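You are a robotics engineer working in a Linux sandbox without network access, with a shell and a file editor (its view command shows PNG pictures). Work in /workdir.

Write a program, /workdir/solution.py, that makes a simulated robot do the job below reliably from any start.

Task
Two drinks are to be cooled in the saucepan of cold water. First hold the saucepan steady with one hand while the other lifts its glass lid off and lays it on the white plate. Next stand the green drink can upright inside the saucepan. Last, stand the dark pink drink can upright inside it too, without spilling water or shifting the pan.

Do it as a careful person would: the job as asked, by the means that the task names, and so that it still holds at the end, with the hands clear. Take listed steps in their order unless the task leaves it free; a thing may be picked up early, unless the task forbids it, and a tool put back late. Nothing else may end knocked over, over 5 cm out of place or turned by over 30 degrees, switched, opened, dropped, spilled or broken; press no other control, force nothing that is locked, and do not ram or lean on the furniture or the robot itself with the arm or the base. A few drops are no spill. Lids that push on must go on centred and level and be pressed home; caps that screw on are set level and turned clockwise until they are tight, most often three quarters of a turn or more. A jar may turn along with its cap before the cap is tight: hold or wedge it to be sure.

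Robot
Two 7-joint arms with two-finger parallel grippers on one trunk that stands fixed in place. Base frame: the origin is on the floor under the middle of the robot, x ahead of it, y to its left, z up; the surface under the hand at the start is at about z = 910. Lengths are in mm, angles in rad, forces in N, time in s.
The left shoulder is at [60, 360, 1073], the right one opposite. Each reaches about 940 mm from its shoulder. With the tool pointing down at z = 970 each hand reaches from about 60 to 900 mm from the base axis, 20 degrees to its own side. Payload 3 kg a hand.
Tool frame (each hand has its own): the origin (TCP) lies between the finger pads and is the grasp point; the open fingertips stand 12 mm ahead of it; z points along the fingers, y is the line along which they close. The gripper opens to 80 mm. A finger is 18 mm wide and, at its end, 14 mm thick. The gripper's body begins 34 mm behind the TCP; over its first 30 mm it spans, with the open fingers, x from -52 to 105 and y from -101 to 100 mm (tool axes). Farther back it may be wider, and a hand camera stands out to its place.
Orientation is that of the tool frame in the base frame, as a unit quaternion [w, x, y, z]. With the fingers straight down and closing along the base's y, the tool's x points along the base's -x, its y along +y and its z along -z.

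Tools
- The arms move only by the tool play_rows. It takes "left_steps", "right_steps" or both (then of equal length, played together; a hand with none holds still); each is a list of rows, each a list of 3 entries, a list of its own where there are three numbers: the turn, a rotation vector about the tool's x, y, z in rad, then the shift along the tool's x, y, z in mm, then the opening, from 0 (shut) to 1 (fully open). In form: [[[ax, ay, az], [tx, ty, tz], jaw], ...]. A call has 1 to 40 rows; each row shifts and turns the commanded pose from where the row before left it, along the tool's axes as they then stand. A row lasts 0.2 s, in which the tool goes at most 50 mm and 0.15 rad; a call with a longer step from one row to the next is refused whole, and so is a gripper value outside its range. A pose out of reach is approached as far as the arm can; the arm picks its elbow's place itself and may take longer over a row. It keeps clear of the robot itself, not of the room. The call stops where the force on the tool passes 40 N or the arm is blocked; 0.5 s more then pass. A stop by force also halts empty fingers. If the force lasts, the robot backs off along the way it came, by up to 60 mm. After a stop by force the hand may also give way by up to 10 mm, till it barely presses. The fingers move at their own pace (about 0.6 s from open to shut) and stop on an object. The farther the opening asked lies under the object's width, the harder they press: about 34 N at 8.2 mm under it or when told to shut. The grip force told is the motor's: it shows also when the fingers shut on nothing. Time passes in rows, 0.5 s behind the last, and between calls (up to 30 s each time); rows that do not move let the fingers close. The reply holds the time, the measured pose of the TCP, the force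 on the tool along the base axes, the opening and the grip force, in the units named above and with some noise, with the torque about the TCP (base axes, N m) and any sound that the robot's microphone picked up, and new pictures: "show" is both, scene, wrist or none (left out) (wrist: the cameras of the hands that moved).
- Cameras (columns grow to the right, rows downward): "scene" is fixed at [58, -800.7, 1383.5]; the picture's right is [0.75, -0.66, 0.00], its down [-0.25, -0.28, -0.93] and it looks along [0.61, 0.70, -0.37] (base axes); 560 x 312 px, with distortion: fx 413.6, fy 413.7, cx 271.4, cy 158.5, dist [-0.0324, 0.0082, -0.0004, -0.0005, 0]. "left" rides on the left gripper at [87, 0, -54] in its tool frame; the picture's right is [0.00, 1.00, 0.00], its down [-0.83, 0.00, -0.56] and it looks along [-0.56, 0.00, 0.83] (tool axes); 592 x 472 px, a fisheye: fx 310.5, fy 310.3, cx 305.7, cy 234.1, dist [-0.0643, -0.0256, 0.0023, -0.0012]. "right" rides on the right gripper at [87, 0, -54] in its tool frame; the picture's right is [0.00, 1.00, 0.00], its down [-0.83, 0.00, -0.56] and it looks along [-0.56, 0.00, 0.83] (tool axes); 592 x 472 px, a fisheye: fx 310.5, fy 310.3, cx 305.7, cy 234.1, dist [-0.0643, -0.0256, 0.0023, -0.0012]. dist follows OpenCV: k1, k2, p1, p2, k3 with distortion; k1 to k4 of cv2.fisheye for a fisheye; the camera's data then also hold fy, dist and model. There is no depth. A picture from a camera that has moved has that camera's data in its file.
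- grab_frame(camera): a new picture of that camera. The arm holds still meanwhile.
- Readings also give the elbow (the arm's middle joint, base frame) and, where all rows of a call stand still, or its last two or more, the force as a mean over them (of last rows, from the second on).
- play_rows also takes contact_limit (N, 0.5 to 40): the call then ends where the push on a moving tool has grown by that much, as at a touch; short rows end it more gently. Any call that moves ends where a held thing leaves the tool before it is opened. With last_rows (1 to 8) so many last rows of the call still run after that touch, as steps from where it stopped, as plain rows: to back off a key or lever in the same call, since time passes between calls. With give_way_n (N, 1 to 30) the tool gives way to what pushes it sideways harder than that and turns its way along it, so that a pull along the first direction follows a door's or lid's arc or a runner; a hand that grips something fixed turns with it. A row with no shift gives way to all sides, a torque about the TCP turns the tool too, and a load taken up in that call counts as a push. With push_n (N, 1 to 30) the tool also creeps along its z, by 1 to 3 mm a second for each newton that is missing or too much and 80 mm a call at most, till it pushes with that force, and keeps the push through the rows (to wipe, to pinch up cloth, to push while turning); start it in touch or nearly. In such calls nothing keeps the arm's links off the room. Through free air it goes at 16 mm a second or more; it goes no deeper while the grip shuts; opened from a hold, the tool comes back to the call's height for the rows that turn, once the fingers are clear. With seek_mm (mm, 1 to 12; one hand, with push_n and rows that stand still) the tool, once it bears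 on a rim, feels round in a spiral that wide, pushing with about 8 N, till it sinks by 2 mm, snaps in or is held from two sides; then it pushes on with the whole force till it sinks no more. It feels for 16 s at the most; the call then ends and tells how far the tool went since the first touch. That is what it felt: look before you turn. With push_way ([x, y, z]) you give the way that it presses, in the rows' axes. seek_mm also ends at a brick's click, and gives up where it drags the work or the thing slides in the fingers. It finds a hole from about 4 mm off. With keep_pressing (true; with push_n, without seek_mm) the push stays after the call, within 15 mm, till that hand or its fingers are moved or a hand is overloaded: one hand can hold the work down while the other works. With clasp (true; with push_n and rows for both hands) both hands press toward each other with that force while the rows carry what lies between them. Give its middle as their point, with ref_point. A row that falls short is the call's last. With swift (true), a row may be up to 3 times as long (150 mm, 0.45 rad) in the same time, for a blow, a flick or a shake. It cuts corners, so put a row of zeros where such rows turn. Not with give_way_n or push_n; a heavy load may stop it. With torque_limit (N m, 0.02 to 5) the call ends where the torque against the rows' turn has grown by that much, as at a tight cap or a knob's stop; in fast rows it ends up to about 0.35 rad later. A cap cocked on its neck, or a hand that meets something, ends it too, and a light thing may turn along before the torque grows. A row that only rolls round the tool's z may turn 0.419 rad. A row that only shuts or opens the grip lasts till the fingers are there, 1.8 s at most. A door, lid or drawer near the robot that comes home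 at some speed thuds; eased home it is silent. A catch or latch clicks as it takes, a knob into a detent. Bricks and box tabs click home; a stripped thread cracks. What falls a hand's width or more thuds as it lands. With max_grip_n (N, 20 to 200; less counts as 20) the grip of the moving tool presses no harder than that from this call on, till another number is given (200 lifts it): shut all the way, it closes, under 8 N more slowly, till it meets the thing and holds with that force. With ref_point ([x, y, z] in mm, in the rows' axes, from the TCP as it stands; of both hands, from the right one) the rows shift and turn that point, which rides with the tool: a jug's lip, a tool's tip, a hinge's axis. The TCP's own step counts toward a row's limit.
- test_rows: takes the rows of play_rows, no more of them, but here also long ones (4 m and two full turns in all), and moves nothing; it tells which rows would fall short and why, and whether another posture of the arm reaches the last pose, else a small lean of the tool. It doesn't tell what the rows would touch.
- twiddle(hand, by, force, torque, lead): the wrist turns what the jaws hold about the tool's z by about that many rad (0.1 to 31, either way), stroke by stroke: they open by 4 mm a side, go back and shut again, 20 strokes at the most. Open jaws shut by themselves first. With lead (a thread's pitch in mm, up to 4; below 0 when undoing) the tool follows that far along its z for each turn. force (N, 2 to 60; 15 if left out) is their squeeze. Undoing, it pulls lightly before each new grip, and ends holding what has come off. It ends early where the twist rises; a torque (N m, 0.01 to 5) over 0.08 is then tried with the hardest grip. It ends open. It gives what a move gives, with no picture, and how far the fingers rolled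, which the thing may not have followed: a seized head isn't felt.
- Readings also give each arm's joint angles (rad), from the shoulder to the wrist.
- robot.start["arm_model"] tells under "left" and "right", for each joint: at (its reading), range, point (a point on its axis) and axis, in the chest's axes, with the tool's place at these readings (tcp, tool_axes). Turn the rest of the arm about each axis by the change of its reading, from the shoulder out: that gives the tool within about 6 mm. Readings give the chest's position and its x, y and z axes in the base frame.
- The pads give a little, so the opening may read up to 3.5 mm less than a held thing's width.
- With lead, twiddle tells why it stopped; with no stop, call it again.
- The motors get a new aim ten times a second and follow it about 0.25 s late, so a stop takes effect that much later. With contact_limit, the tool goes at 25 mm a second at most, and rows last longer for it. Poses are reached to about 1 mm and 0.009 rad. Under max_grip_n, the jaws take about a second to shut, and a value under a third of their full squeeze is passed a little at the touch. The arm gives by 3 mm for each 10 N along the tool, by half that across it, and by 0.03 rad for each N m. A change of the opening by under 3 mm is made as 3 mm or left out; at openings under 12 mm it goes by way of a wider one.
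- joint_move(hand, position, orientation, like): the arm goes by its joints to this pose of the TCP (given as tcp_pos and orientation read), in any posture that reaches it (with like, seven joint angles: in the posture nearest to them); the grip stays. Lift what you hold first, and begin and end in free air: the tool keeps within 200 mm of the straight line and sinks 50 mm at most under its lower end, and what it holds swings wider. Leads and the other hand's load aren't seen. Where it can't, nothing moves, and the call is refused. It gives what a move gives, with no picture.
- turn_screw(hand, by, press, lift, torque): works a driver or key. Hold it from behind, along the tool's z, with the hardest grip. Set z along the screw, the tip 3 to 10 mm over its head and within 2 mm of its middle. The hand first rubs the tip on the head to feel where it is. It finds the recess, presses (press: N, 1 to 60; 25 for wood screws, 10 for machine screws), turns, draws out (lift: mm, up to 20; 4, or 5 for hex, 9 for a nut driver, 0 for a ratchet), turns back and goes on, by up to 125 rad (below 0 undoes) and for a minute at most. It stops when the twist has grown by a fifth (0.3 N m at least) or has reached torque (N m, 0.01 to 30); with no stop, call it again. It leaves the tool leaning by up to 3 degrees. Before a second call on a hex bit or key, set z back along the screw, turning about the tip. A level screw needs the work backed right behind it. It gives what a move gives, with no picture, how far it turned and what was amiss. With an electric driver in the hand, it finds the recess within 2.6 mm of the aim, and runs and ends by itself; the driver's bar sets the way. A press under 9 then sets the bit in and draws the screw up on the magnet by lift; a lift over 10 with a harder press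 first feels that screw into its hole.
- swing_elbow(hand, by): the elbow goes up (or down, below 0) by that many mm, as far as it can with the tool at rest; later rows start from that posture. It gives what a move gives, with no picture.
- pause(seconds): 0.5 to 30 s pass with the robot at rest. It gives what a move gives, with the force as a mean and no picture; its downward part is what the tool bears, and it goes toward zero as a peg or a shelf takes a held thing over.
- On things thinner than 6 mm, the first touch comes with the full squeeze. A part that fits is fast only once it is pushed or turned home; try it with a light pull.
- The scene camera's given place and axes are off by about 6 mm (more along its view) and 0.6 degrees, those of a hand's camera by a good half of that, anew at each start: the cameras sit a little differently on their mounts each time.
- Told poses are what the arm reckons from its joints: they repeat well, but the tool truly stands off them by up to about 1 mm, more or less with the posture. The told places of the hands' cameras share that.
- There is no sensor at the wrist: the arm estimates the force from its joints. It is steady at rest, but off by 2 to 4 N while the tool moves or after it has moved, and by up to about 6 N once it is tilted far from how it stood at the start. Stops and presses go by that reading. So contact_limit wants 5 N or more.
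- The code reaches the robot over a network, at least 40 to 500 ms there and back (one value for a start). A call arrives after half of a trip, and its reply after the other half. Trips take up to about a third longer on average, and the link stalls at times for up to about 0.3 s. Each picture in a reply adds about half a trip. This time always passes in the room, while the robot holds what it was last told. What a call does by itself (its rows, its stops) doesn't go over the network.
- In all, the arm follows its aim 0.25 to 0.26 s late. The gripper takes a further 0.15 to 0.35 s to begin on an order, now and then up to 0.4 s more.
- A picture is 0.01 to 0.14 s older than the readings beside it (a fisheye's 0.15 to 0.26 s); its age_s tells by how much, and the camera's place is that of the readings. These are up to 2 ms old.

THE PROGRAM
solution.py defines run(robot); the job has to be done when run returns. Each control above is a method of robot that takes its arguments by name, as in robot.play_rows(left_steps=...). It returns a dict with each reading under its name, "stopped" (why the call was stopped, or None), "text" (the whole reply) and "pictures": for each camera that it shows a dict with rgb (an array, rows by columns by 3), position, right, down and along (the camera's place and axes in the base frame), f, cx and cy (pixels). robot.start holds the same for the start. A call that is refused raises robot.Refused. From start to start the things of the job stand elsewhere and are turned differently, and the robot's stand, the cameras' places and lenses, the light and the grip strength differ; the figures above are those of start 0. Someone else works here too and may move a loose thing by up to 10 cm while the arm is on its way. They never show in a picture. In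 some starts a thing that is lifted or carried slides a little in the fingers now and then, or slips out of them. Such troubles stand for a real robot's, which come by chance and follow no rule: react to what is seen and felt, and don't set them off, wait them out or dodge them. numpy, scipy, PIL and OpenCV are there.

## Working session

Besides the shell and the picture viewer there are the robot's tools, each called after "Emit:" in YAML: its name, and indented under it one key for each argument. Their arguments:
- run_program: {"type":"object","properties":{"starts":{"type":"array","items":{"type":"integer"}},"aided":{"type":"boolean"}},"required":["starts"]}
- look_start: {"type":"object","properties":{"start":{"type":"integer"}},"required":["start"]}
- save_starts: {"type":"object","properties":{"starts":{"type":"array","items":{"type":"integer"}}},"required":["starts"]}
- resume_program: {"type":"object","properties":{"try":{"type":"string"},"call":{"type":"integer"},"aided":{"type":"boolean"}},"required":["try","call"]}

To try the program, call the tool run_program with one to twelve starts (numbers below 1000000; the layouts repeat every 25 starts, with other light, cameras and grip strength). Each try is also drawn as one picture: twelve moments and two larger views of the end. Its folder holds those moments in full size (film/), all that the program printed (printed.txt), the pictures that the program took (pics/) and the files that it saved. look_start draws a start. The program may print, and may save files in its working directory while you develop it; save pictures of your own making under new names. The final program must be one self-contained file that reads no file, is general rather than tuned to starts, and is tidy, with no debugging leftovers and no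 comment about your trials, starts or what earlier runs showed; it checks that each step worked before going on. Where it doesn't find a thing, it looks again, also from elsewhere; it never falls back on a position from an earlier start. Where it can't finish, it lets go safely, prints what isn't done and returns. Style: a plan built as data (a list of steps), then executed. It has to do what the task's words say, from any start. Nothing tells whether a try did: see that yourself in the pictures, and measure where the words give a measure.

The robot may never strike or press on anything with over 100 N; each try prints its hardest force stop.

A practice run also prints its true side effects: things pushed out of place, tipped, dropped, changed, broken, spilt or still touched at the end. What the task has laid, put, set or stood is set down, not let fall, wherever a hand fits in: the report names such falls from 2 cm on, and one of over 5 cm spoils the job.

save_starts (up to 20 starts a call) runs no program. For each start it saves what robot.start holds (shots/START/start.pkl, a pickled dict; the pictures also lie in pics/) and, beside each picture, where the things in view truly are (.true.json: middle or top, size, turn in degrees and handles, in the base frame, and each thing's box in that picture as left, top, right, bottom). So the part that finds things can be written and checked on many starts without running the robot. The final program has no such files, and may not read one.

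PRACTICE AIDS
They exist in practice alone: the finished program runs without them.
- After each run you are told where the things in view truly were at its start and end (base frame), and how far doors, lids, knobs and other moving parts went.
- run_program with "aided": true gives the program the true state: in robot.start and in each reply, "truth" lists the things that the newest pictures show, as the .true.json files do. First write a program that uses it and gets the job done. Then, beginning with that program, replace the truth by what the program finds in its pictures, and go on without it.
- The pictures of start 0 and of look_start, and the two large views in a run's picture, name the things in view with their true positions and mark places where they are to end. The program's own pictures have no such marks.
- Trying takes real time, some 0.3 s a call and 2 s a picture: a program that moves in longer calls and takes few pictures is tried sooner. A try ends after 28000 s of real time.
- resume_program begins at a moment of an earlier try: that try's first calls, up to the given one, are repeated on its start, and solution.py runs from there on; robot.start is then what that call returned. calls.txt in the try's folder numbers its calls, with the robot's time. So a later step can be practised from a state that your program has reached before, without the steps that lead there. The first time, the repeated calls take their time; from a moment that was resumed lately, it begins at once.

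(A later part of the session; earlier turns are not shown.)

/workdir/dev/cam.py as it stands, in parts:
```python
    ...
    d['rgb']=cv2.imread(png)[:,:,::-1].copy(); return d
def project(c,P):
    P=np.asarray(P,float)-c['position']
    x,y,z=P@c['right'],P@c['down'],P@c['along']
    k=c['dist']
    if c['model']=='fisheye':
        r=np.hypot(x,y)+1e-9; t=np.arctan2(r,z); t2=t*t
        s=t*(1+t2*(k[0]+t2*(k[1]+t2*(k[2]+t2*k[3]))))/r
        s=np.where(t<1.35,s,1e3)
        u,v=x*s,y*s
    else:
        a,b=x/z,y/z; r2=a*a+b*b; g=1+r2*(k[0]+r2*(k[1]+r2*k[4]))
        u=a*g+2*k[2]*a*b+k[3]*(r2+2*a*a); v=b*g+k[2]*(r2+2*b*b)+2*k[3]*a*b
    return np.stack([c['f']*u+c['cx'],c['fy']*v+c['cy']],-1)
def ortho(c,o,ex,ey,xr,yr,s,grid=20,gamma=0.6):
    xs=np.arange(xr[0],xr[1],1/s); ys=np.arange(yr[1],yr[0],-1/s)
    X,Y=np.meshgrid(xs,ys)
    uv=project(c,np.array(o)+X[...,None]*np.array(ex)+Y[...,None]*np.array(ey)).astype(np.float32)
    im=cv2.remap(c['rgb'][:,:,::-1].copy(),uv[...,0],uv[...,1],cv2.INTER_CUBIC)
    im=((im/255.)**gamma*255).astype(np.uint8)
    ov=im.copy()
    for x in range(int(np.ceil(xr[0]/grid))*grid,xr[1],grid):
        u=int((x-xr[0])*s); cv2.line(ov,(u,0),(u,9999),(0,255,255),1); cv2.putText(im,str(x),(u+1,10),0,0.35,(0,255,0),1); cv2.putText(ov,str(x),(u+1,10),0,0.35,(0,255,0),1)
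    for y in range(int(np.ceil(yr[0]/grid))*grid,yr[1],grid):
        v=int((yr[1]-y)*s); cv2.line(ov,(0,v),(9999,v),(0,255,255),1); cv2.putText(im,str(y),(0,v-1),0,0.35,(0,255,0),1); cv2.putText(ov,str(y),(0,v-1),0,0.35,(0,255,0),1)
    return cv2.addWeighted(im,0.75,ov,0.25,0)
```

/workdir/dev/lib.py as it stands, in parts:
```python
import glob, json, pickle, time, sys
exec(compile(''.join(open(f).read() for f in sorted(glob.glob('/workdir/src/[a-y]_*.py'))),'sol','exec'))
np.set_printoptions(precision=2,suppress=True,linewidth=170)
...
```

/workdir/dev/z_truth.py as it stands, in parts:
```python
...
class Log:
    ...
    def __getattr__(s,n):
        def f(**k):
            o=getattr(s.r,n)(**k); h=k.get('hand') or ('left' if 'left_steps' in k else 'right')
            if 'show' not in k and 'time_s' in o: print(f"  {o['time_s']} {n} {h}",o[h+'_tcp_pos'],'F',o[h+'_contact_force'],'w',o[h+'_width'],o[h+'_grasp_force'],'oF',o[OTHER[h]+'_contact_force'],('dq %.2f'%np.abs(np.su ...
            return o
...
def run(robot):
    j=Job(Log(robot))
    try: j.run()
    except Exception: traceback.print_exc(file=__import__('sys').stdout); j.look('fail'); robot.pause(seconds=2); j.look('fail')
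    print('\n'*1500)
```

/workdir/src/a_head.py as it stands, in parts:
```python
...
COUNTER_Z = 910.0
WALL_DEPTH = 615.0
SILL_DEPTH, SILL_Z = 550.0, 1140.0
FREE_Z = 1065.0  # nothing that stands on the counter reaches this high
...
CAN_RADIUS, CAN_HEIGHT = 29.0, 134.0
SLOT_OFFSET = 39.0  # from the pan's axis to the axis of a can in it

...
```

```bash
cd /workdir; grep -v '^$' runs/004_start0/printed.txt | sed 's/{.*joints allow[^]]*\]//' | cut -c1-230 | head -46; grep -o "far along.\{0,5\}" runs/004_start0/printed.txt | head -1; grep "far along" runs/004_start0/printed.txt | tail -1
```

```text
LOOK 0 start ['scene', 'right', 'left']  cepan[ 560. -330.  910.]y-52t0 n lid[ 508. -265.  996.]y-52t0 plate[642. 200. 910.]y168t0 k can[840. 143. 910.]y81t0 k can[787. -81. 910.]y-69t0
  1.7 joint_move left [636.7, 204.1, 1287.1] F [0.8, -0.6, -0.7] w 80.1 0.0 oF [0.3, 0.1, 0.1] dq 0.03  
  3.0 joint_move right [514.8, -257.3, 1250.2] F [0.5, -0.4, -0.4] w 80.1 0.0 oF [0.9, -0.8, -0.2] dq 0.00  
LOOK 1 survey ['scene', 'right', 'left']  cepan[ 560. -330.  910.]y-52t0 n lid[ 508. -265.  996.]y-52t0 plate[642. 200. 910.]y168t0 k can[840. 143. 910.]y81t0 k can[787. -81. 910.]y-69t0
  9.9 joint_move left [376.9, -61.7, 1289.3] F [-1.0, 0.0, -1.9] w 80.1 0.1 oF [0.3, -0.1, -1.3] dq 0.04  
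  14.6 joint_move right [611.3, -440.4, 1164.5] F [0.1, 0.1, -0.3] w 80.1 0.1 oF [-1.8, -0.6, 0.1] dq 0.27  
LOOK 2 hover pan ['scene', 'right', 'left']  cepan[ 560. -330.  910.]y-52t0 n lid[ 508. -265.  996.]y-52t0 plate[642. 200. 910.]y168t0 k can[840. 143. 910.]y81t0 k can[787. -81. 910.]y-69t0
  18.0 play_rows right [614.0, -428.5, 1060.5] F [-0.6, -1.9, 0.1] w 80.1 0.1 oF [-2.0, -0.6, 0.2]   }
LOOK 3 near pan ['right']  cepan[ 560. -330.  910.]y-52t0 n lid[ 508. -265.  996.]y-52t0 plate[642. 200. 910.]y168t0 k can[840. 143. 910.]y81t0 k can[787. -81. 910.]y-69t0
  21.6 play_rows right [620.4, -406.3, 994.0] F [0.8, -0.5, -0.2] w 80.1 0.0 oF [-1.7, -0.6, 0.3]   }
LOOK 4 at pan ['right']  cepan[ 560. -330.  910.]y-52t0 n lid[ 508. -265.  996.]y-52t0 plate[642. 200. 910.]y168t0 k can[840. 143. 910.]y81t0 k can[787. -81. 910.]y-69t0
  26.6 play_rows right [620.4, -406.4, 994.1] F [0.9, -0.6, -0.3] w 23.9 20.6 oF [-1.8, -0.5, 0.4]   }
  28.9 joint_move left [493.2, -234.8, 1165.1] F [-1.2, -1.4, 0.1] w 80.1 0.0 oF [0.5, 0.1, 0.2] dq 0.01  
LOOK 5 hover lid ['scene', 'right', 'left']  cepan[ 560. -330.  910.]y-52t0 n lid[ 508. -265.  996.]y-51t0 plate[642. 200. 910.]y168t0 k can[840. 143. 910.]y81t0 k can[787. -81. 910.]y-69t0
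  31.9 play_rows left [498.6, -245.5, 1112.7] F [-1.1, 1.0, -2.3] w 80.1 0.0 oF [1.1, -0.6, -0.2]   }
LOOK 6 near lid ['left']  cepan[ 560. -330.  910.]y-52t0 n lid[ 508. -265.  996.]y-51t0 plate[642. 200. 910.]y168t0 k can[840. 143. 910.]y81t0 k can[787. -81. 910.]y-69t0
  35.7 play_rows left [508.1, -265.7, 1046.6] F [-0.4, -2.0, -1.0] w 80.1 0.1 oF [0.5, -0.5, 0.4]   }
LOOK 7 at lid ['left']  cepan[ 560. -330.  910.]y-52t0 n lid[ 508. -265.  996.]y-51t0 plate[642. 200. 910.]y168t0 k can[840. 143. 910.]y81t0 k can[787. -81. 910.]y-69t0
  39.1 play_rows left [508.3, -265.7, 1046.3] F [-0.4, -1.8, -1.1] w 40.0 33.7 oF [0.5, -0.7, -0.2]   }
  40.6 play_rows left [507.7, -265.2, 1067.1] F [-2.6, -0.5, -1.6] w 40.0 33.7 oF [0.6, -0.7, -0.2]   }
LOOK 8 raised lid ['scene', 'right', 'left']  cepan[ 560. -330.  910.]y-52t0 n lid[ 508. -264. 1017.]y-52t0 plate[642. 200. 910.]y168t0 k can[787. -81. 910.]y-69t0
  45.8 play_rows left [566.8, -16.8, 1080.7] F [-0.9, -0.6, -2.7] w 40.0 34.0 oF [0.4, -1.3, 0.0]   }
LOOK 9 via lid ['scene', 'right', 'left']  cepan[ 560. -330.  910.]y-52t0 n lid[ 566.  -17. 1030.]y-17t0 plate[642. 200. 910.]y168t0 k can[840. 143. 910.]y81t0 k can[787. -81. 910.]y-69t0
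  50.6 play_rows left [641.4, 201.1, 1078.5] F [-2.3, -0.3, -3.7] w 40.0 33.9 oF [0.2, -1.3, -0.3]   }
LOOK 10 above lid ['scene', 'right', 'left']  cepan[ 560. -330.  910.]y-52t0 n lid[ 641.  201. 1028.]y18t0 plate[642. 200. 910.]y168t0 k can[840. 143. 910.]y81t0 k can[787. -81. 910.]y-69t0
  57.5 play_rows left [642.3, 199.4, 987.7] F [-0.4, 0.0, -3.8] w 40.0 33.3 oF [0.3, -0.7, -0.2]   }
LOOK 11 low lid ['left']  cepan[ 560. -330.  910.]y-52t0 n lid[642. 200. 936.]y18t0 plate[642. 200. 910.]y168t0 k can[840. 143. 910.]y81t0 k can[787. -81. 910.]y-69t0
  62.5 play_rows left [642.2, 199.4, 972.5] F [-1.8, 1.4, -5.4] w 40.0 33.1 oF [0.4, -0.8, -0.1]  stopped in row 14 (left hand): the force on the tool changed by as much as was asked; the commanded pose now lies on the row's line,
  64.4 play_rows left [642.3, 199.5, 972.5] F [-1.7, 1.4, -2.7] w 58.0 0.0 oF [0.6, -0.8, -0.1]   }
LOOK 12 put lid ['left']  cepan[ 560. -330.  910.]y-52t0 n lid[642. 200. 922.]y18t0 plate[642. 200. 910.]y168t0 k can[840. 143. 910.]y81t0 k can[787. -81. 910.]y-69t0
  67.8 play_rows left [633.8, 199.0, 1025.5] F [-1.1, 0.1, -0.4] w 58.0 0.1 oF [0.5, -1.2, -0.2]   }
  70.0 play_rows left [617.8, 198.5, 1165.5] F [-2.2, 1.0, 0.6] w 80.1 0.1 oF [0.4, -0.8, 0.1]   }
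LOOK 13 away lid ['scene', 'right', 'left']  cepan[ 560. -330.  910.]y-52t0 n lid[642. 200. 922.]y18t0 plate[642. 200. 910.]y168t0 k can[840. 143. 910.]y81t0 k can[787. -81. 910.]y-69t0
  74.2 joint_move left [642.6, 197.8, 1295.8] F [0.2, 0.6, -1.5] w 80.1 0.1 oF [0.1, -1.2, 0.4] dq 0.05  
  76.5 play_rows right [620.1, -406.6, 994.2] F [0.7, -1.1, -0.3] w 79.8 0.0 oF [0.7, 0.7, -1.8]   }
  79.8 play_rows right [611.6, -441.0, 1164.6] F [0.5, 0.1, -0.9] w 79.8 0.1 oF [1.3, 0.0, -2.0]   }
  91.2 joint_move right [590.3, -378.1, 1309.5] F [-0.1, -0.4, -1.4] w 79.8 0.0 oF [-0.1, 0.0, -2.0] dq 0.17  
  93.2 joint_move left [804.7, 135.7, 1164.3] F [-1.9, 0.6, 0.2] w 80.1 0.1 oF [-1.2, -0.4, -0.3] dq 0.01  
LOOK 14 hover green can ['scene', 'right', 'left']  cepan[ 560. -330.  910.]y-52t0 n lid[642. 200. 922.]y18t0 plate[642. 200. 910.]y168t0 k can[840. 143. 910.]y81t0 k can[787. -81. 910.]y-69t0
  96.4 play_rows left [817.1, 139.1, 1094.3] F [-1.1, 0.4, 0.4] w 80.1 0.1 oF [-1.5, -0.2, -0.3]   }
LOOK 15 near green can ['left']  cepan[ 560. -330.  910.]y-52t0 n lid[642. 200. 922.]y18t0 plate[642. 200. 910.]y168t0 k can[840. 143. 910.]y81t0 k can[787. -81. 910.]y-69t0
  100.2 play_rows left [838.8, 143.7, 1027.3] F [-1.2, 0.7, -0.6] w 80.1 0.0 oF [-1.1, -0.2, -0.4]   }
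LOOK 16 at green can ['left']  cepan[ 560. -330.  910.]y-52t0 n lid[642. 200. 922.]y18t0 plate[642. 200. 910.]y168t0 k can[840. 143. 910.]y81t0 k can[787. -81. 910.]y-69t0
  103.4 play_rows left [838.7, 143.3, 1027.3] F [-1.0, 0.6, -0.5] w 57.7 34.1 oF [-1.1, -0.3, -0.5]   }
  104.9 play_rows left [839.4, 142.3, 1048.9] F [-1.9, 0.2, -4.2] w 57.7 33.8 oF [-1.1, -0.3, -0.5]   }
LOOK 17 raised green can ['scene', 'right', 'left']  cepan[ 560. -330.  910.]y-52t0 n lid[642. 200. 922.]y18t0 plate[642. 200. 910.]y168t0 k can[840. 143. 931.]y81t0 k can[787. -81. 910.]y-69t0
far along as t
  178.4 play_rows right [475.5, -285.7, 1032.1] F [0.1, -0.7, -4.0] w 57.5 33.7 oF [-2.0, -0.4, -0.6]  stopped in row 14 (right hand): the force on the tool changed by as much as was asked; the commanded pose now lies on the row's line, as far along as the tool got {"right joints allow a turn about the tool's z of": [3.491, -3.665], 'stopped in row 14 (right hand)': "the force on the tool changed by as much as was asked; the commanded pose now lies on the row's line, as far along as the tool got"}
```

View /workdir/runs/004_start0/film.png

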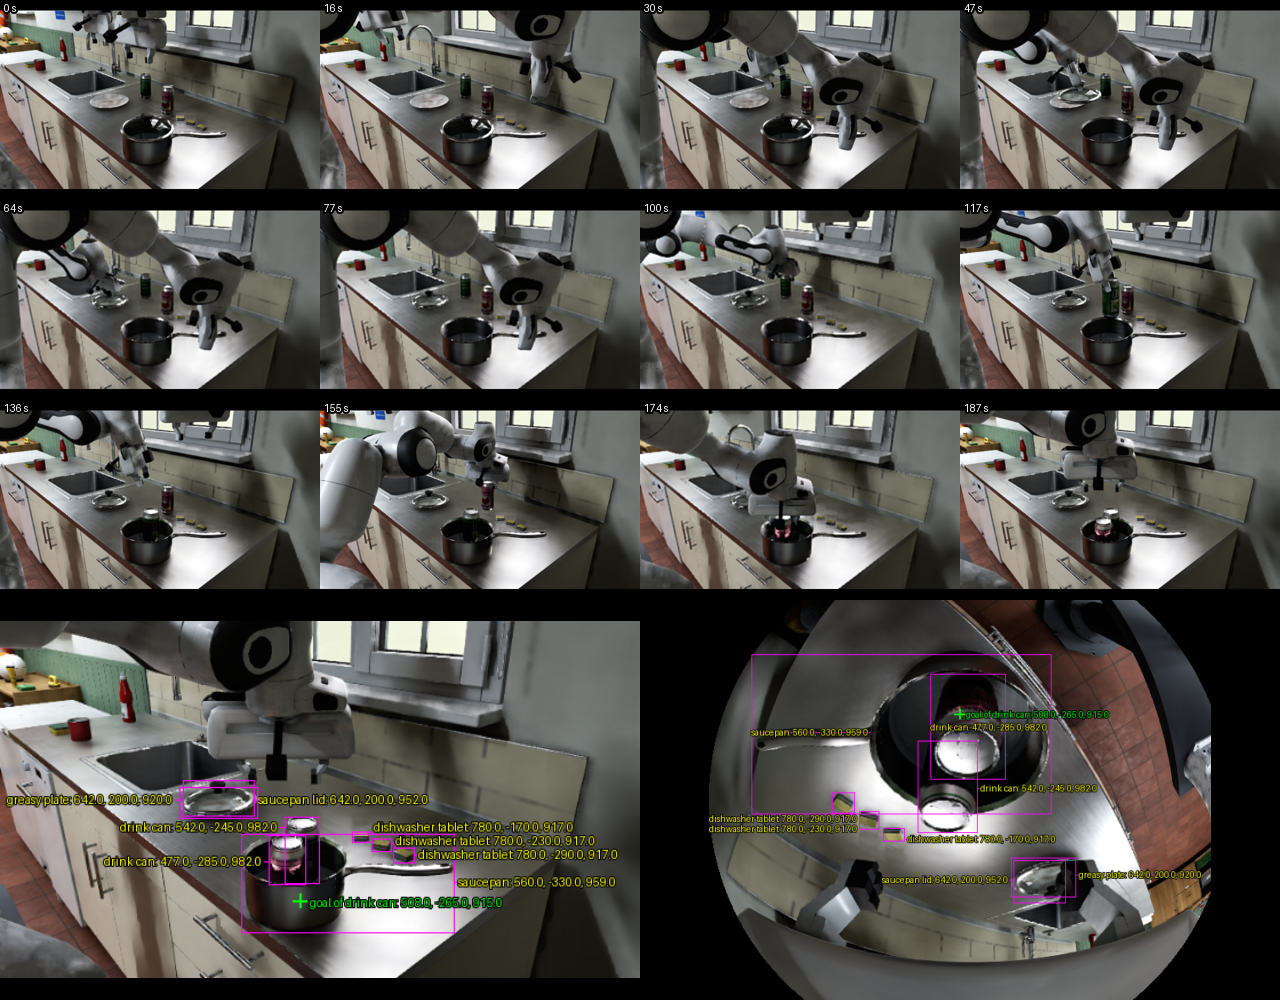

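```bash
cd /workdir; sed -i 's/SLOT_OFFSET = 39.0/SLOT_OFFSET = 37.0/; s/WALL_DEPTH = 615.0/WALL_DEPTH = 622.0/; s/550.0, 1140.0/555.0, 1142.0/' src/a_head.py; python3 - <<'E'
s=open('dev/z_truth.py').read()
s=s.replace("_n=[0]\n","_n=[0]\nimport builtins\ndef print(*a): builtins.print(*a,file=open('log.txt','a'))\n").replace("    print('\\n'*1500)\n","").replace(" if a not in s.start}"," if a not in s.start and not any(x in a for x in ('allow','mean','stopped'))}").replace("o['stopped'] or ''","(o['stopped'] or '').split('; the commanded')[0]")
open('dev/z_truth.py','w').write(s)
E
cat > dev/bt.py <<'E'
import glob,re
cam=open('/workdir/dev/cam.py').read(); proj=cam[cam.index('def project'):cam.index('def ortho')]
open('/workdir/solution.py','w').write(''.join(open(f).read() for f in sorted(glob.glob('/workdir/src/[a-y]_*.py')))+proj+open('/workdir/dev/z_truth.py').read())
E
python3 dev/bt.py; df -h . | tail -1; du -sh runs/004_start0
```

```text
/dev/vda        252G  1.6G   80G   2% /
78M	runs/004_start0
```

Emit:
run_program:
  starts: [1,2,3,4,5,6,7,12,14,16,20,24]
  aided: true

```text
start 1: the program ran to its end; ended at 169 s after 80 calls; force stops 0; side effects: none; picture: runs/005_start1/film.png
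truly, at the start (base frame, mm): saucepan middle [442.0, -141.0, 959.0], turned -94.0 degrees; saucepan lid middle [448.0, -58.0, 1025.0], turned -94.0 degrees; greasy plate middle [564.0, 270.0, 920.0], turned -8.0 degrees; drink can middle [786.0, 210.0, 977.0], turned -131.0 degrees; saucepan top [448.0, -58.0, 915.0], turned -94.0 degrees; drink can middle [855.0, 75.0, 977.0], turned 2.0 degrees; dishwasher tablet middle [730.0, -181.0, 917.0], turned 115.0 degrees; dishwasher tablet middle [730.0, -241.0, 917.0], turned 90.0 degrees; dishwasher tablet middle [730.0, -121.0, 917.0], turned 140.0 degrees
truly, at the end (base frame, mm): saucepan middle [442.0, -141.0, 959.0], turned -94.0 degrees; saucepan lid middle [564.0, 269.0, 952.0], turned -47.0 degrees; greasy plate middle [564.0, 270.0, 920.0], turned -8.0 degrees; drink can middle [448.0, -95.0, 982.0], turned -152.0 degrees; drink can middle [447.0, -22.0, 982.0], turned -46.0 degrees; dishwasher tablet middle [730.0, -121.0, 917.0], turned 140.0 degrees; dishwasher tablet middle [730.0, -181.0, 917.0], turned 115.0 degrees; top kitchen sink unit drawer middle [616.0, -98.0, 786.0], slid to 0.0 (shut 0.0, open 475.0)
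truly, parts that move: top kitchen sink unit drawer slides from 0 (shut) to 475 (open) mm: 0 at the start, 0 to 0 on the way, 0 at the end; second kitchen sink unit drawer slides from 0 (shut) to 475 (open) mm: 0 at the start, 0 to 0 on the way, 0 at the end

start 2: the program ran to its end; ended at 141 s after 78 calls; force stops 0; side effects: can cherry was dropped, not set down; drink can was let fall 13 cm into its place; picture: runs/005_start2/film.png
truly, at the start (base frame, mm): saucepan middle [413.0, -209.0, 959.0], turned -89.0 degrees; saucepan lid middle [412.0, -126.0, 1025.0], turned -89.0 degrees; greasy plate middle [557.0, 152.0, 920.0], turned -171.0 degrees; drink can middle [826.0, 98.0, 977.0], turned 108.0 degrees; saucepan top [412.0, -126.0, 915.0], turned -89.0 degrees; drink can middle [718.0, -55.0, 977.0], turned 175.0 degrees; tap spout middle [742.0, 504.0, 1182.0], turned to 0.0 degrees (shut 0.0, open 60.0); dishwasher tablet middle [630.0, -320.0, 917.0], turned 140.0 degrees; tap lever middle [820.0, 445.0, 982.0], turned to -0.0 degrees (shut 0.0, open 40.0); dishwasher tablet middle [630.0, -380.0, 917.0], turned 115.0 degrees; dishwasher tablet middle [630.0, -440.0, 917.0], turned 90.0 degrees
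truly, at the end (base frame, mm): saucepan middle [413.0, -209.0, 959.0], turned -89.0 degrees; saucepan lid middle [557.0, 152.0, 952.0], turned -53.0 degrees; greasy plate middle [557.0, 152.0, 920.0], turned -171.0 degrees; drink can middle [375.0, -126.0, 982.0], turned 50.0 degrees; saucepan top [412.0, -126.0, 915.0], turned -89.0 degrees; drink can middle [577.0, -91.0, 977.0], turned 165.0 degrees; dishwasher tablet middle [630.0, -320.0, 917.0], turned 140.0 degrees; dishwasher tablet middle [630.0, -380.0, 917.0], turned 115.0 degrees; dishwasher tablet middle [630.0, -440.0, 917.0], turned 90.0 degrees
truly, parts that move: tap spout turns from 0 (shut) to 60 (open) degrees: 0 at the start, 0 to 0 on the way, 0 at the end; tap lever turns from 0 (shut) to 40 (open) degrees: -0 at the start, -0 to -0 on the way, -0 at the end; top kitchen sink unit drawer slides from 0 (shut) to 475 (open) mm: 0 at the start, 0 to 0 on the way, 0 at the end; second kitchen sink unit drawer slides from 0 (shut) to 475 (open) mm: 0 at the start, 0 to 0 on the way, 0 at the end
Traceback (most recent call last):
  File "solution.py", line 759, in run
    try: j.run()
         ~~~~~^^
  File "solution.py", line 690, in run
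    self.carry(motion, name)
    ~~~~~~~~~~^^^^^^^^^^^^^^
  File "solution.py", line 654, in carry
    self.hands.go(side, poses["aloft"], poses["via"], speed=110)
    ~~~~~~~~~~~~~^^^^^^^^^^^^^^^^^^^^^^^^^^^^^^^^^^^^^^^^^^^^^^^
  File "solution.py", line 581, in go
    raise Trouble(f"the {side} hand did not get there: {stopped or 'it fell short'}")
<run_path>.Trouble: the right hand did not get there: stopped in row 14 (right hand): the held thing left the tool; the commanded pose is now the measured one

start 3: the program ran to its end; ended at 105 s after 50 calls; force stops 0; side effects: none; picture: runs/005_start3/film.png
truly, at the start (base frame, mm): saucepan middle [356.0, -88.0, 959.0], turned -167.0 degrees; saucepan lid middle [437.0, -70.0, 1025.0], turned -167.0 degrees; greasy plate middle [492.0, 218.0, 920.0], turned 116.0 degrees; drink can middle [696.0, 76.0, 977.0], turned 93.0 degrees; saucepan top [437.0, -70.0, 915.0], turned -167.0 degrees; drink can middle [677.0, 193.0, 977.0], turned 59.0 degrees; dishwasher tablet middle [730.0, -241.0, 917.0], turned 90.0 degrees; dishwasher tablet middle [730.0, -181.0, 917.0], turned 115.0 degrees; dishwasher tablet middle [730.0, -121.0, 917.0], turned 140.0 degrees
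truly, at the end (base frame, mm): saucepan middle [356.0, -89.0, 959.0], turned -167.0 degrees; saucepan lid middle [490.0, 218.0, 952.0], turned -47.0 degrees; greasy plate middle [490.0, 218.0, 920.0], turned 115.0 degrees; drink can middle [695.0, 75.0, 977.0], turned 94.0 degrees; saucepan top [437.0, -70.0, 915.0], turned -167.0 degrees; drink can middle [677.0, 193.0, 977.0], turned 59.0 degrees; dishwasher tablet middle [730.0, -121.0, 917.0], turned 140.0 degrees; dishwasher tablet middle [730.0, -181.0, 917.0], turned 115.0 degrees; dishwasher tablet middle [730.0, -241.0, 917.0], turned 90.0 degrees; top kitchen sink unit drawer middle [616.0, -98.0, 786.0], slid to 0.0 (shut 0.0, open 475.0)
truly, parts that move: top kitchen sink unit drawer slides from 0 (shut) to 475 (open) mm: 0 at the start, 0 to 0 on the way, 0 at the end; second kitchen sink unit drawer slides from 0 (shut) to 475 (open) mm: 0 at the start, 0 to 0 on the way, 0 at the end
Traceback (most recent call last):
  File "solution.py", line 759, in run
    try: j.run()
         ~~~~~^^
  File "solution.py", line 690, in run
    self.carry(motion, name)
    ~~~~~~~~~~^^^^^^^^^^^^^^
  File "solution.py", line 654, in carry
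    self.hands.go(side, poses["aloft"], poses["via"], speed=110)
    ~~~~~~~~~~~~~^^^^^^^^^^^^^^^^^^^^^^^^^^^^^^^^^^^^^^^^^^^^^^^
  File "solution.py", line 581, in go
    raise Trouble(f"the {side} hand did not get there: {stopped or 'it fell short'}")
<run_path>.Trouble: the left hand did not get there: stopped in row 4 (left hand): the held thing left the tool; the commanded pose is now the measured one

start 4: the program ran to its end; ended at 191 s after 85 calls; force stops 0; side effects: none; picture: runs/005_start4/film.png
truly, at the start (base frame, mm): saucepan middle [518.0, -342.0, 959.0], turned -90.0 degrees; saucepan lid middle [519.0, -259.0, 1025.0], turned -90.0 degrees; greasy plate middle [499.0, 18.0, 920.0], turned -108.0 degrees; drink can middle [926.0, -21.0, 977.0], turned 176.0 degrees; saucepan top [519.0, -259.0, 915.0], turned -90.0 degrees; drink can middle [784.0, 7.0, 977.0], turned 113.0 degrees
truly, at the end (base frame, mm): saucepan middle [518.0, -342.0, 959.0], turned -90.0 degrees; saucepan lid middle [500.0, 19.0, 952.0], turned -89.0 degrees; greasy plate middle [499.0, 18.0, 920.0], turned -109.0 degrees; drink can middle [518.0, -295.0, 982.0], turned -138.0 degrees; drink can middle [517.0, -222.0, 982.0], turned 76.0 degrees; dishwasher tablet middle [730.0, -231.0, 917.0], turned 115.0 degrees; dishwasher tablet middle [730.0, -171.0, 917.0], turned 140.0 degrees; dishwasher tablet middle [730.0, -291.0, 917.0], turned 90.0 degrees; top kitchen sink unit drawer middle [616.0, -148.0, 786.0], slid to 0.0 (shut 0.0, open 475.0)
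truly, parts that move: top kitchen sink unit drawer slides from 0 (shut) to 475 (open) mm: 0 at the start, 0 to 0 on the way, 0 at the end; second kitchen sink unit drawer slides from 0 (shut) to 475 (open) mm: 0 at the start, 0 to 0 on the way, 0 at the end

start 5: the program ran to its end; ended at 162 s after 82 calls; force stops 0; side effects: none; picture: runs/005_start5/film.png
truly, at the start (base frame, mm): saucepan middle [503.0, -315.0, 959.0], turned -180.0 degrees; saucepan lid middle [586.0, -315.0, 1025.0], turned -180.0 degrees; greasy plate middle [489.0, 122.0, 920.0], turned 101.0 degrees; drink can middle [737.0, 260.0, 977.0], turned 63.0 degrees; saucepan top [586.0, -315.0, 915.0], turned -180.0 degrees; drink can middle [892.0, -49.0, 977.0], turned 5.0 degrees; dishwasher tablet middle [730.0, -230.0, 917.0], turned 115.0 degrees; dishwasher tablet middle [730.0, -290.0, 917.0], turned 90.0 degrees; dishwasher tablet middle [730.0, -170.0, 917.0], turned 140.0 degrees
truly, at the end (base frame, mm): saucepan middle [503.0, -315.0, 959.0], turned -180.0 degrees; saucepan lid middle [490.0, 124.0, 952.0], turned -142.0 degrees; greasy plate middle [489.0, 122.0, 920.0], turned 101.0 degrees; drink can middle [604.0, -282.0, 982.0], turned 16.0 degrees; drink can middle [569.0, -349.0, 982.0], turned 59.0 degrees; dishwasher tablet middle [730.0, -290.0, 917.0], turned 90.0 degrees; dishwasher tablet middle [730.0, -230.0, 917.0], turned 115.0 degrees; dishwasher tablet middle [730.0, -170.0, 917.0], turned 140.0 degrees
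truly, parts that move: top kitchen sink unit drawer slides from 0 (shut) to 475 (open) mm: 0 at the start, 0 to 0 on the way, 0 at the end; second kitchen sink unit drawer slides from 0 (shut) to 475 (open) mm: 0 at the start, 0 to 0 on the way, 0 at the end; tap spout turns from 0 (shut) to 60 (open) degrees: 0 at the start, 0 to 0 on the way, 0 at the end; tap lever turns from 0 (shut) to 40 (open) degrees: -0 at the start, -0 to -0 on the way, -0 at the end

start 6: the program ran to its end; ended at 26 s after 8 calls; force stops 0; side effects: none; picture: runs/005_start6/film.png
truly, at the start (base frame, mm): saucepan middle [501.0, -257.0, 959.0], turned 121.0 degrees; saucepan lid middle [544.0, -328.0, 1025.0], turned 121.0 degrees; greasy plate middle [626.0, 278.0, 920.0], turned -41.0 degrees; drink can middle [847.0, 58.0, 977.0], turned -49.0 degrees; drink can middle [772.0, -100.0, 977.0], turned 1.0 degrees; dishwasher tablet middle [730.0, -291.0, 917.0], turned 90.0 degrees; dishwasher tablet middle [730.0, -231.0, 917.0], turned 115.0 degrees; dishwasher tablet middle [730.0, -171.0, 917.0], turned 140.0 degrees
truly, at the end (base frame, mm): saucepan middle [501.0, -257.0, 959.0], turned 121.0 degrees; saucepan lid middle [544.0, -328.0, 1025.0], turned 121.0 degrees; greasy plate middle [626.0, 278.0, 920.0], turned -41.0 degrees; drink can middle [847.0, 58.0, 977.0], turned -49.0 degrees; saucepan top [544.0, -328.0, 915.0], turned 121.0 degrees; drink can middle [772.0, -100.0, 977.0], turned 1.0 degrees; dishwasher tablet middle [730.0, -291.0, 917.0], turned 90.0 degrees; dishwasher tablet middle [730.0, -231.0, 917.0], turned 115.0 degrees; dishwasher tablet middle [730.0, -171.0, 917.0], turned 140.0 degrees
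truly, parts that move: tap spout turns from 0 (shut) to 60 (open) degrees: 0 at the start, 0 to 0 on the way, 0 at the end
Traceback (most recent call last):
  File "solution.py", line 759, in run
    try: j.run()
         ~~~~~^^
  File "solution.py", line 678, in run
    if self.reach(hold, "pan"):
       ~~~~~~~~~~^^^^^^^^^^^^^
  File "solution.py", line 631, in reach
    self.travel(side, motion.entry)
    ~~~~~~~~~~~^^^^^^^^^^^^^^^^^^^^
  File "solution.py", line 619, in travel
    self.hands.swing(side, self.arms[side], route)
    ~~~~~~~~~~~~~~~~^^^^^^^^^^^^^^^^^^^^^^^^^^^^^^
  File "solution.py", line 595, in swing
    self.readings = self.robot.joint_move(hand=side, position=position.tolist(),
                    ~~~~~~~~~~~~~~~~~~~~~^^^^^^^^^^^^^^^^^^^^^^^^^^^^^^^^^^^^^^^
  File "solution.py", line 753, in f
    o=getattr(s.r,n)(**k); h=k.get('hand') or ('left' if 'left_steps' in k else 'right')
Refused: it found no way there; nothing moved

start 7: the program ran to its end; ended at 96 s after 49 calls; force stops 0; side effects: none; picture: runs/005_start7/film.png
truly, at the start (base frame, mm): saucepan middle [537.0, -248.0, 959.0], turned -26.0 degrees; saucepan lid middle [462.0, -212.0, 1025.0], turned -26.0 degrees; greasy plate middle [576.0, 234.0, 920.0], turned -79.0 degrees; drink can middle [775.0, 76.0, 977.0], turned -110.0 degrees; drink can middle [961.0, -254.0, 977.0], turned 98.0 degrees; dishwasher tablet middle [780.0, -291.0, 917.0], turned 90.0 degrees; dishwasher tablet middle [780.0, -231.0, 917.0], turned 115.0 degrees; dishwasher tablet middle [780.0, -171.0, 917.0], turned 140.0 degrees
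truly, at the end (base frame, mm): saucepan middle [537.0, -248.0, 959.0], turned -26.0 degrees; saucepan lid middle [577.0, 234.0, 952.0], turned 42.0 degrees; greasy plate middle [576.0, 234.0, 920.0], turned -79.0 degrees; drink can middle [756.0, 73.0, 977.0], turned -120.0 degrees; saucepan top [462.0, -212.0, 915.0], turned -26.0 degrees; drink can middle [961.0, -254.0, 977.0], turned 98.0 degrees; dishwasher tablet middle [780.0, -171.0, 917.0], turned 140.0 degrees; dishwasher tablet middle [780.0, -231.0, 917.0], turned 115.0 degrees; top kitchen sink unit drawer middle [666.0, -148.0, 786.0], slid to 0.0 (shut 0.0, open 475.0); dishwasher tablet middle [780.0, -291.0, 917.0], turned 90.0 degrees
truly, parts that move: top kitchen sink unit drawer slides from 0 (shut) to 475 (open) mm: 0 at the start, 0 to 0 on the way, 0 at the end; second kitchen sink unit drawer slides from 0 (shut) to 475 (open) mm: 0 at the start, 0 to 0 on the way, 0 at the end
Traceback (most recent call last):
  File "solution.py", line 759, in run
    try: j.run()
         ~~~~~^^
  File "solution.py", line 690, in run
    self.carry(motion, name)
    ~~~~~~~~~~^^^^^^^^^^^^^^
  File "solution.py", line 654, in carry
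    self.hands.go(side, poses["aloft"], poses["via"], speed=110)
    ~~~~~~~~~~~~~^^^^^^^^^^^^^^^^^^^^^^^^^^^^^^^^^^^^^^^^^^^^^^^
  File "solution.py", line 581, in go
    raise Trouble(f"the {side} hand did not get there: {stopped or 'it fell short'}")
<run_path>.Trouble: the left hand did not get there: stopped in row 4 (left hand): the held thing left the tool; the commanded pose is now the measured one

start 12: the program ran to its end; ended at 106 s after 51 calls; force stops 0; side effects: drink can was let fall 2 cm into its place; picture: runs/005_start12/film.png
truly, at the start (base frame, mm): saucepan middle [659.0, 111.0, 959.0], turned -1.0 degrees; saucepan lid middle [576.0, 113.0, 1025.0], turned -1.0 degrees; greasy plate middle [584.0, 344.0, 920.0], turned -103.0 degrees; drink can middle [875.0, 260.0, 977.0], turned -64.0 degrees; saucepan top [576.0, 113.0, 915.0], turned -1.0 degrees; drink can middle [892.0, 62.0, 977.0], turned 98.0 degrees; dishwasher tablet middle [780.0, -121.0, 917.0], turned 140.0 degrees; dishwasher tablet middle [780.0, -181.0, 917.0], turned 115.0 degrees; dishwasher tablet middle [780.0, -241.0, 917.0], turned 90.0 degrees
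truly, at the end (base frame, mm): saucepan middle [659.0, 112.0, 959.0], turned -1.0 degrees; saucepan lid middle [584.0, 344.0, 952.0], turned -9.0 degrees; greasy plate middle [584.0, 344.0, 920.0], turned -103.0 degrees; drink can middle [870.0, 260.0, 977.0], turned -63.0 degrees; saucepan top [576.0, 113.0, 915.0], turned -1.0 degrees; drink can middle [892.0, 62.0, 977.0], turned 98.0 degrees; tap lever middle [970.0, 644.0, 982.0], turned to -0.0 degrees (shut 0.0, open 40.0); tap spout middle [892.0, 704.0, 1182.0], turned to 0.0 degrees (shut 0.0, open 60.0); dishwasher tablet middle [780.0, -121.0, 917.0], turned 140.0 degrees
truly, parts that move: top kitchen sink unit drawer slides from 0 (shut) to 475 (open) mm: 0 at the start, 0 to 0 on the way, 0 at the end; second kitchen sink unit drawer slides from 0 (shut) to 475 (open) mm: 0 at the start, 0 to 0 on the way, 0 at the end; tap lever turns from 0 (shut) to 40 (open) degrees: -0 at the start, -0 to -0 on the way, -0 at the end; tap spout turns from 0 (shut) to 60 (open) degrees: 0 at the start, 0 to 0 on the way, 0 at the end
Traceback (most recent call last):
  File "solution.py", line 759, in run
    try: j.run()
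         ~~~~~^^
  File "solution.py", line 690, in run
    self.carry(motion, name)
    ~~~~~~~~~~^^^^^^^^^^^^^^
  File "solution.py", line 654, in carry
    self.hands.go(side, poses["aloft"], poses["via"], speed=110)
    ~~~~~~~~~~~~~^^^^^^^^^^^^^^^^^^^^^^^^^^^^^^^^^^^^^^^^^^^^^^^
  File "solution.py", line 581, in go
    raise Trouble(f"the {side} hand did not get there: {stopped or 'it fell short'}")
<run_path>.Trouble: the left hand did not get there: stopped in row 4 (left hand): the held thing left the tool; the commanded pose is now the measured one

start 14: the program ran to its end; ended at 56 s after 20 calls; force stops 0; side effects: saucepan is still touched; picture: runs/005_start14/film.png
truly, at the start (base frame, mm): saucepan middle [530.0, -257.0, 959.0], turned 109.0 degrees; saucepan lid middle [557.0, -336.0, 1025.0], turned 109.0 degrees; greasy plate middle [673.0, 235.0, 920.0], turned -114.0 degrees; drink can middle [718.0, -147.0, 977.0], turned 89.0 degrees; saucepan top [557.0, -336.0, 915.0], turned 109.0 degrees; drink can middle [891.0, -271.0, 977.0], turned 44.0 degrees; dishwasher tablet middle [730.0, -341.0, 917.0], turned 90.0 degrees; dishwasher tablet middle [730.0, -281.0, 917.0], turned 115.0 degrees
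truly, at the end (base frame, mm): saucepan middle [530.0, -257.0, 959.0], turned 109.0 degrees; saucepan lid middle [557.0, -336.0, 1025.0], turned 109.0 degrees; greasy plate middle [673.0, 235.0, 920.0], turned -114.0 degrees; drink can middle [718.0, -147.0, 977.0], turned 89.0 degrees; saucepan top [557.0, -336.0, 915.0], turned 109.0 degrees; drink can middle [891.0, -271.0, 977.0], turned 44.0 degrees; dishwasher tablet middle [730.0, -341.0, 917.0], turned 90.0 degrees; dishwasher tablet middle [730.0, -281.0, 917.0], turned 115.0 degrees; dishwasher tablet middle [730.0, -221.0, 917.0], turned 140.0 degrees; top kitchen sink unit drawer middle [616.0, -198.0, 786.0], slid to 0.0 (shut 0.0, open 475.0); second kitchen sink unit drawer middle [616.0, -198.0, 641.0], slid to 0.0 (shut 0.0, open 475.0)
truly, parts that move: tap spout turns from 0 (shut) to 60 (open) degrees: 0 at the start, 0 to 0 on the way, 0 at the end; top kitchen sink unit drawer slides from 0 (shut) to 475 (open) mm: 0 at the start, 0 to 0 on the way, 0 at the end; second kitchen sink unit drawer slides from 0 (shut) to 475 (open) mm: 0 at the start, 0 to 0 on the way, 0 at the end
Traceback (most recent call last):
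  File "solution.py", line 759, in run
    try: j.run()
         ~~~~~^^
  File "solution.py", line 680, in run
    self.reach(transfer, "lid")
    ~~~~~~~~~~^^^^^^^^^^^^^^^^^
  File "solution.py", line 642, in reach
    self.hands.go(side, motion.poses["grasp"], speed=50)
    ~~~~~~~~~~~~~^^^^^^^^^^^^^^^^^^^^^^^^^^^^^^^^^^^^^^^
  File "solution.py", line 581, in go
    raise Trouble(f"the {side} hand did not get there: {stopped or 'it fell short'}")
<run_path>.Trouble: the left hand did not get there: it fell short

start 16: the program ran to its end; ended at 126 s after 65 calls; force stops 0; side effects: none; picture: runs/005_start16/film.png
truly, at the start (base frame, mm): saucepan middle [341.0, -106.0, 959.0], turned 141.0 degrees; saucepan lid middle [405.0, -159.0, 1025.0], turned 141.0 degrees; greasy plate middle [327.0, 238.0, 920.0], turned -77.0 degrees; drink can middle [752.0, -90.0, 977.0], turned -95.0 degrees; drink can middle [617.0, 85.0, 977.0], turned -8.0 degrees; dishwasher tablet middle [580.0, -291.0, 917.0], turned 90.0 degrees; dishwasher tablet middle [580.0, -231.0, 917.0], turned 115.0 degrees; dishwasher tablet middle [580.0, -171.0, 917.0], turned 140.0 degrees
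truly, at the end (base frame, mm): saucepan middle [340.0, -106.0, 959.0], turned 141.0 degrees; saucepan lid middle [327.0, 238.0, 952.0], turned 124.0 degrees; greasy plate middle [327.0, 238.0, 920.0], turned -77.0 degrees; drink can middle [441.0, -157.0, 982.0], turned 154.0 degrees; saucepan top [405.0, -159.0, 915.0], turned 141.0 degrees; drink can middle [617.0, 85.0, 977.0], turned -8.0 degrees; dishwasher tablet middle [580.0, -171.0, 917.0], turned 140.0 degrees; dishwasher tablet middle [580.0, -231.0, 917.0], turned 115.0 degrees; dishwasher tablet middle [580.0, -291.0, 917.0], turned 90.0 degrees
truly, parts that move: top kitchen sink unit drawer slides from 0 (shut) to 475 (open) mm: 0 at the start, 0 to 0 on the way, 0 at the end
Traceback (most recent call last):
  File "solution.py", line 759, in run
    try: j.run()
         ~~~~~^^
  File "solution.py", line 688, in run
    self.watch(OTHER[motion.side], things["pan"].foot, motion.track)
    ~~~~~~~~~~^^^^^^^^^^^^^^^^^^^^^^^^^^^^^^^^^^^^^^^^^^^^^^^^^^^^^^
  File "solution.py", line 626, in watch
    self.travel(side, plan_lookout(self.world, self.arms[side], self.hands.posture(side), point, other, self.rng))
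    ~~~~~~~~~~~^^^^^^^^^^^^^^^^^^^^^^^^^^^^^^^^^^^^^^^^^^^^^^^^^^^^^^^^^^^^^^^^^^^^^^^^^^^^^^^^^^^^^^^^^^^^^^^^^^^
  File "solution.py", line 619, in travel
    self.hands.swing(side, self.arms[side], route)
    ~~~~~~~~~~~~~~~~^^^^^^^^^^^^^^^^^^^^^^^^^^^^^^
  File "solution.py", line 595, in swing
    self.readings = self.robot.joint_move(hand=side, position=position.tolist(),
                    ~~~~~~~~~~~~~~~~~~~~~^^^^^^^^^^^^^^^^^^^^^^^^^^^^^^^^^^^^^^^
  File "solution.py", line 753, in f
    o=getattr(s.r,n)(**k); h=k.get('hand') or ('left' if 'left_steps' in k else 'right')
Refused: it found no way there; nothing moved

start 20: the program ran to its end; ended at 165 s after 83 calls; force stops 0; side effects: none; picture: runs/005_start20/film.png
truly, at the start (base frame, mm): saucepan middle [711.0, 188.0, 959.0], turned -19.0 degrees; saucepan lid middle [633.0, 216.0, 1025.0], turned -19.0 degrees; greasy plate middle [348.0, 666.0, 920.0], turned 104.0 degrees; drink can middle [637.0, 511.0, 977.0], turned -48.0 degrees; drink can middle [878.0, 499.0, 977.0], turned -163.0 degrees; dishwasher tablet middle [708.0, 466.0, 917.0], turned -175.0 degrees
truly, at the end (base frame, mm): saucepan middle [713.0, 189.0, 959.0], turned -19.0 degrees; saucepan lid middle [350.0, 667.0, 952.0], turned 72.0 degrees; greasy plate middle [348.0, 666.0, 920.0], turned 104.0 degrees; drink can middle [667.0, 234.0, 982.0], turned -76.0 degrees; saucepan top [634.0, 216.0, 915.0], turned -19.0 degrees; drink can middle [602.0, 198.0, 982.0], turned 143.0 degrees; dishwasher tablet middle [750.0, 424.0, 917.0], turned 160.0 degrees; dishwasher tablet middle [792.0, 381.0, 917.0], turned 135.0 degrees; dishwasher tablet middle [708.0, 466.0, 917.0], turned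 -175.0 degrees; top kitchen sink unit drawer middle [611.0, 402.0, 786.0], slid to 0.0 (shut 0.0, open 475.0)
truly, parts that move: top kitchen sink unit drawer slides from 0 (shut) to 475 (open) mm: 0 at the start, 0 to 0 on the way, 0 at the end; second kitchen sink unit drawer slides from 0 (shut) to 475 (open) mm: 0 at the start, 0 to 0 on the way, 0 at the end

start 24: the program ran to its end; ended at 199 s after 82 calls; force stops 0; side effects: none; picture: runs/005_start24/film.png
truly, at the start (base frame, mm): saucepan middle [509.0, -235.0, 959.0], turned 104.0 degrees; saucepan lid middle [530.0, -316.0, 1025.0], turned 104.0 degrees; greasy plate middle [786.0, 288.0, 920.0], turned -152.0 degrees; drink can middle [820.0, 100.0, 977.0], turned 90.0 degrees; drink can middle [908.0, 97.0, 977.0], turned -142.0 degrees; dishwasher tablet middle [780.0, -291.0, 917.0], turned 90.0 degrees; dishwasher tablet middle [780.0, -231.0, 917.0], turned 115.0 degrees; dishwasher tablet middle [780.0, -171.0, 917.0], turned 140.0 degrees
truly, at the end (base frame, mm): saucepan middle [509.0, -236.0, 959.0], turned 105.0 degrees; saucepan lid middle [786.0, 288.0, 952.0], turned -171.0 degrees; greasy plate middle [786.0, 288.0, 920.0], turned -152.0 degrees; drink can middle [531.0, -279.0, 982.0], turned 65.0 degrees; drink can middle [530.0, -354.0, 982.0], turned 169.0 degrees; dishwasher tablet middle [780.0, -291.0, 917.0], turned 90.0 degrees; dishwasher tablet middle [780.0, -231.0, 917.0], turned 115.0 degrees; dishwasher tablet middle [780.0, -171.0, 917.0], turned 140.0 degrees; top kitchen sink unit drawer middle [666.0, -148.0, 786.0], slid to 0.0 (shut 0.0, open 475.0)
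truly, parts that move: tap spout turns from 0 (shut) to 60 (open) degrees: 0 at the start, 0 to 0 on the way, 0 at the end; top kitchen sink unit drawer slides from 0 (shut) to 475 (open) mm: 0 at the start, 0 to 0 on the way, 0 at the end; second kitchen sink unit drawer slides from 0 (shut) to 475 (open) mm: 0 at the start, 0 to 0 on the way, 0 at the end; tap lever turns from 0 (shut) to 40 (open) degrees: -0 at the start, -0 to -0 on the way, -0 at the end
```

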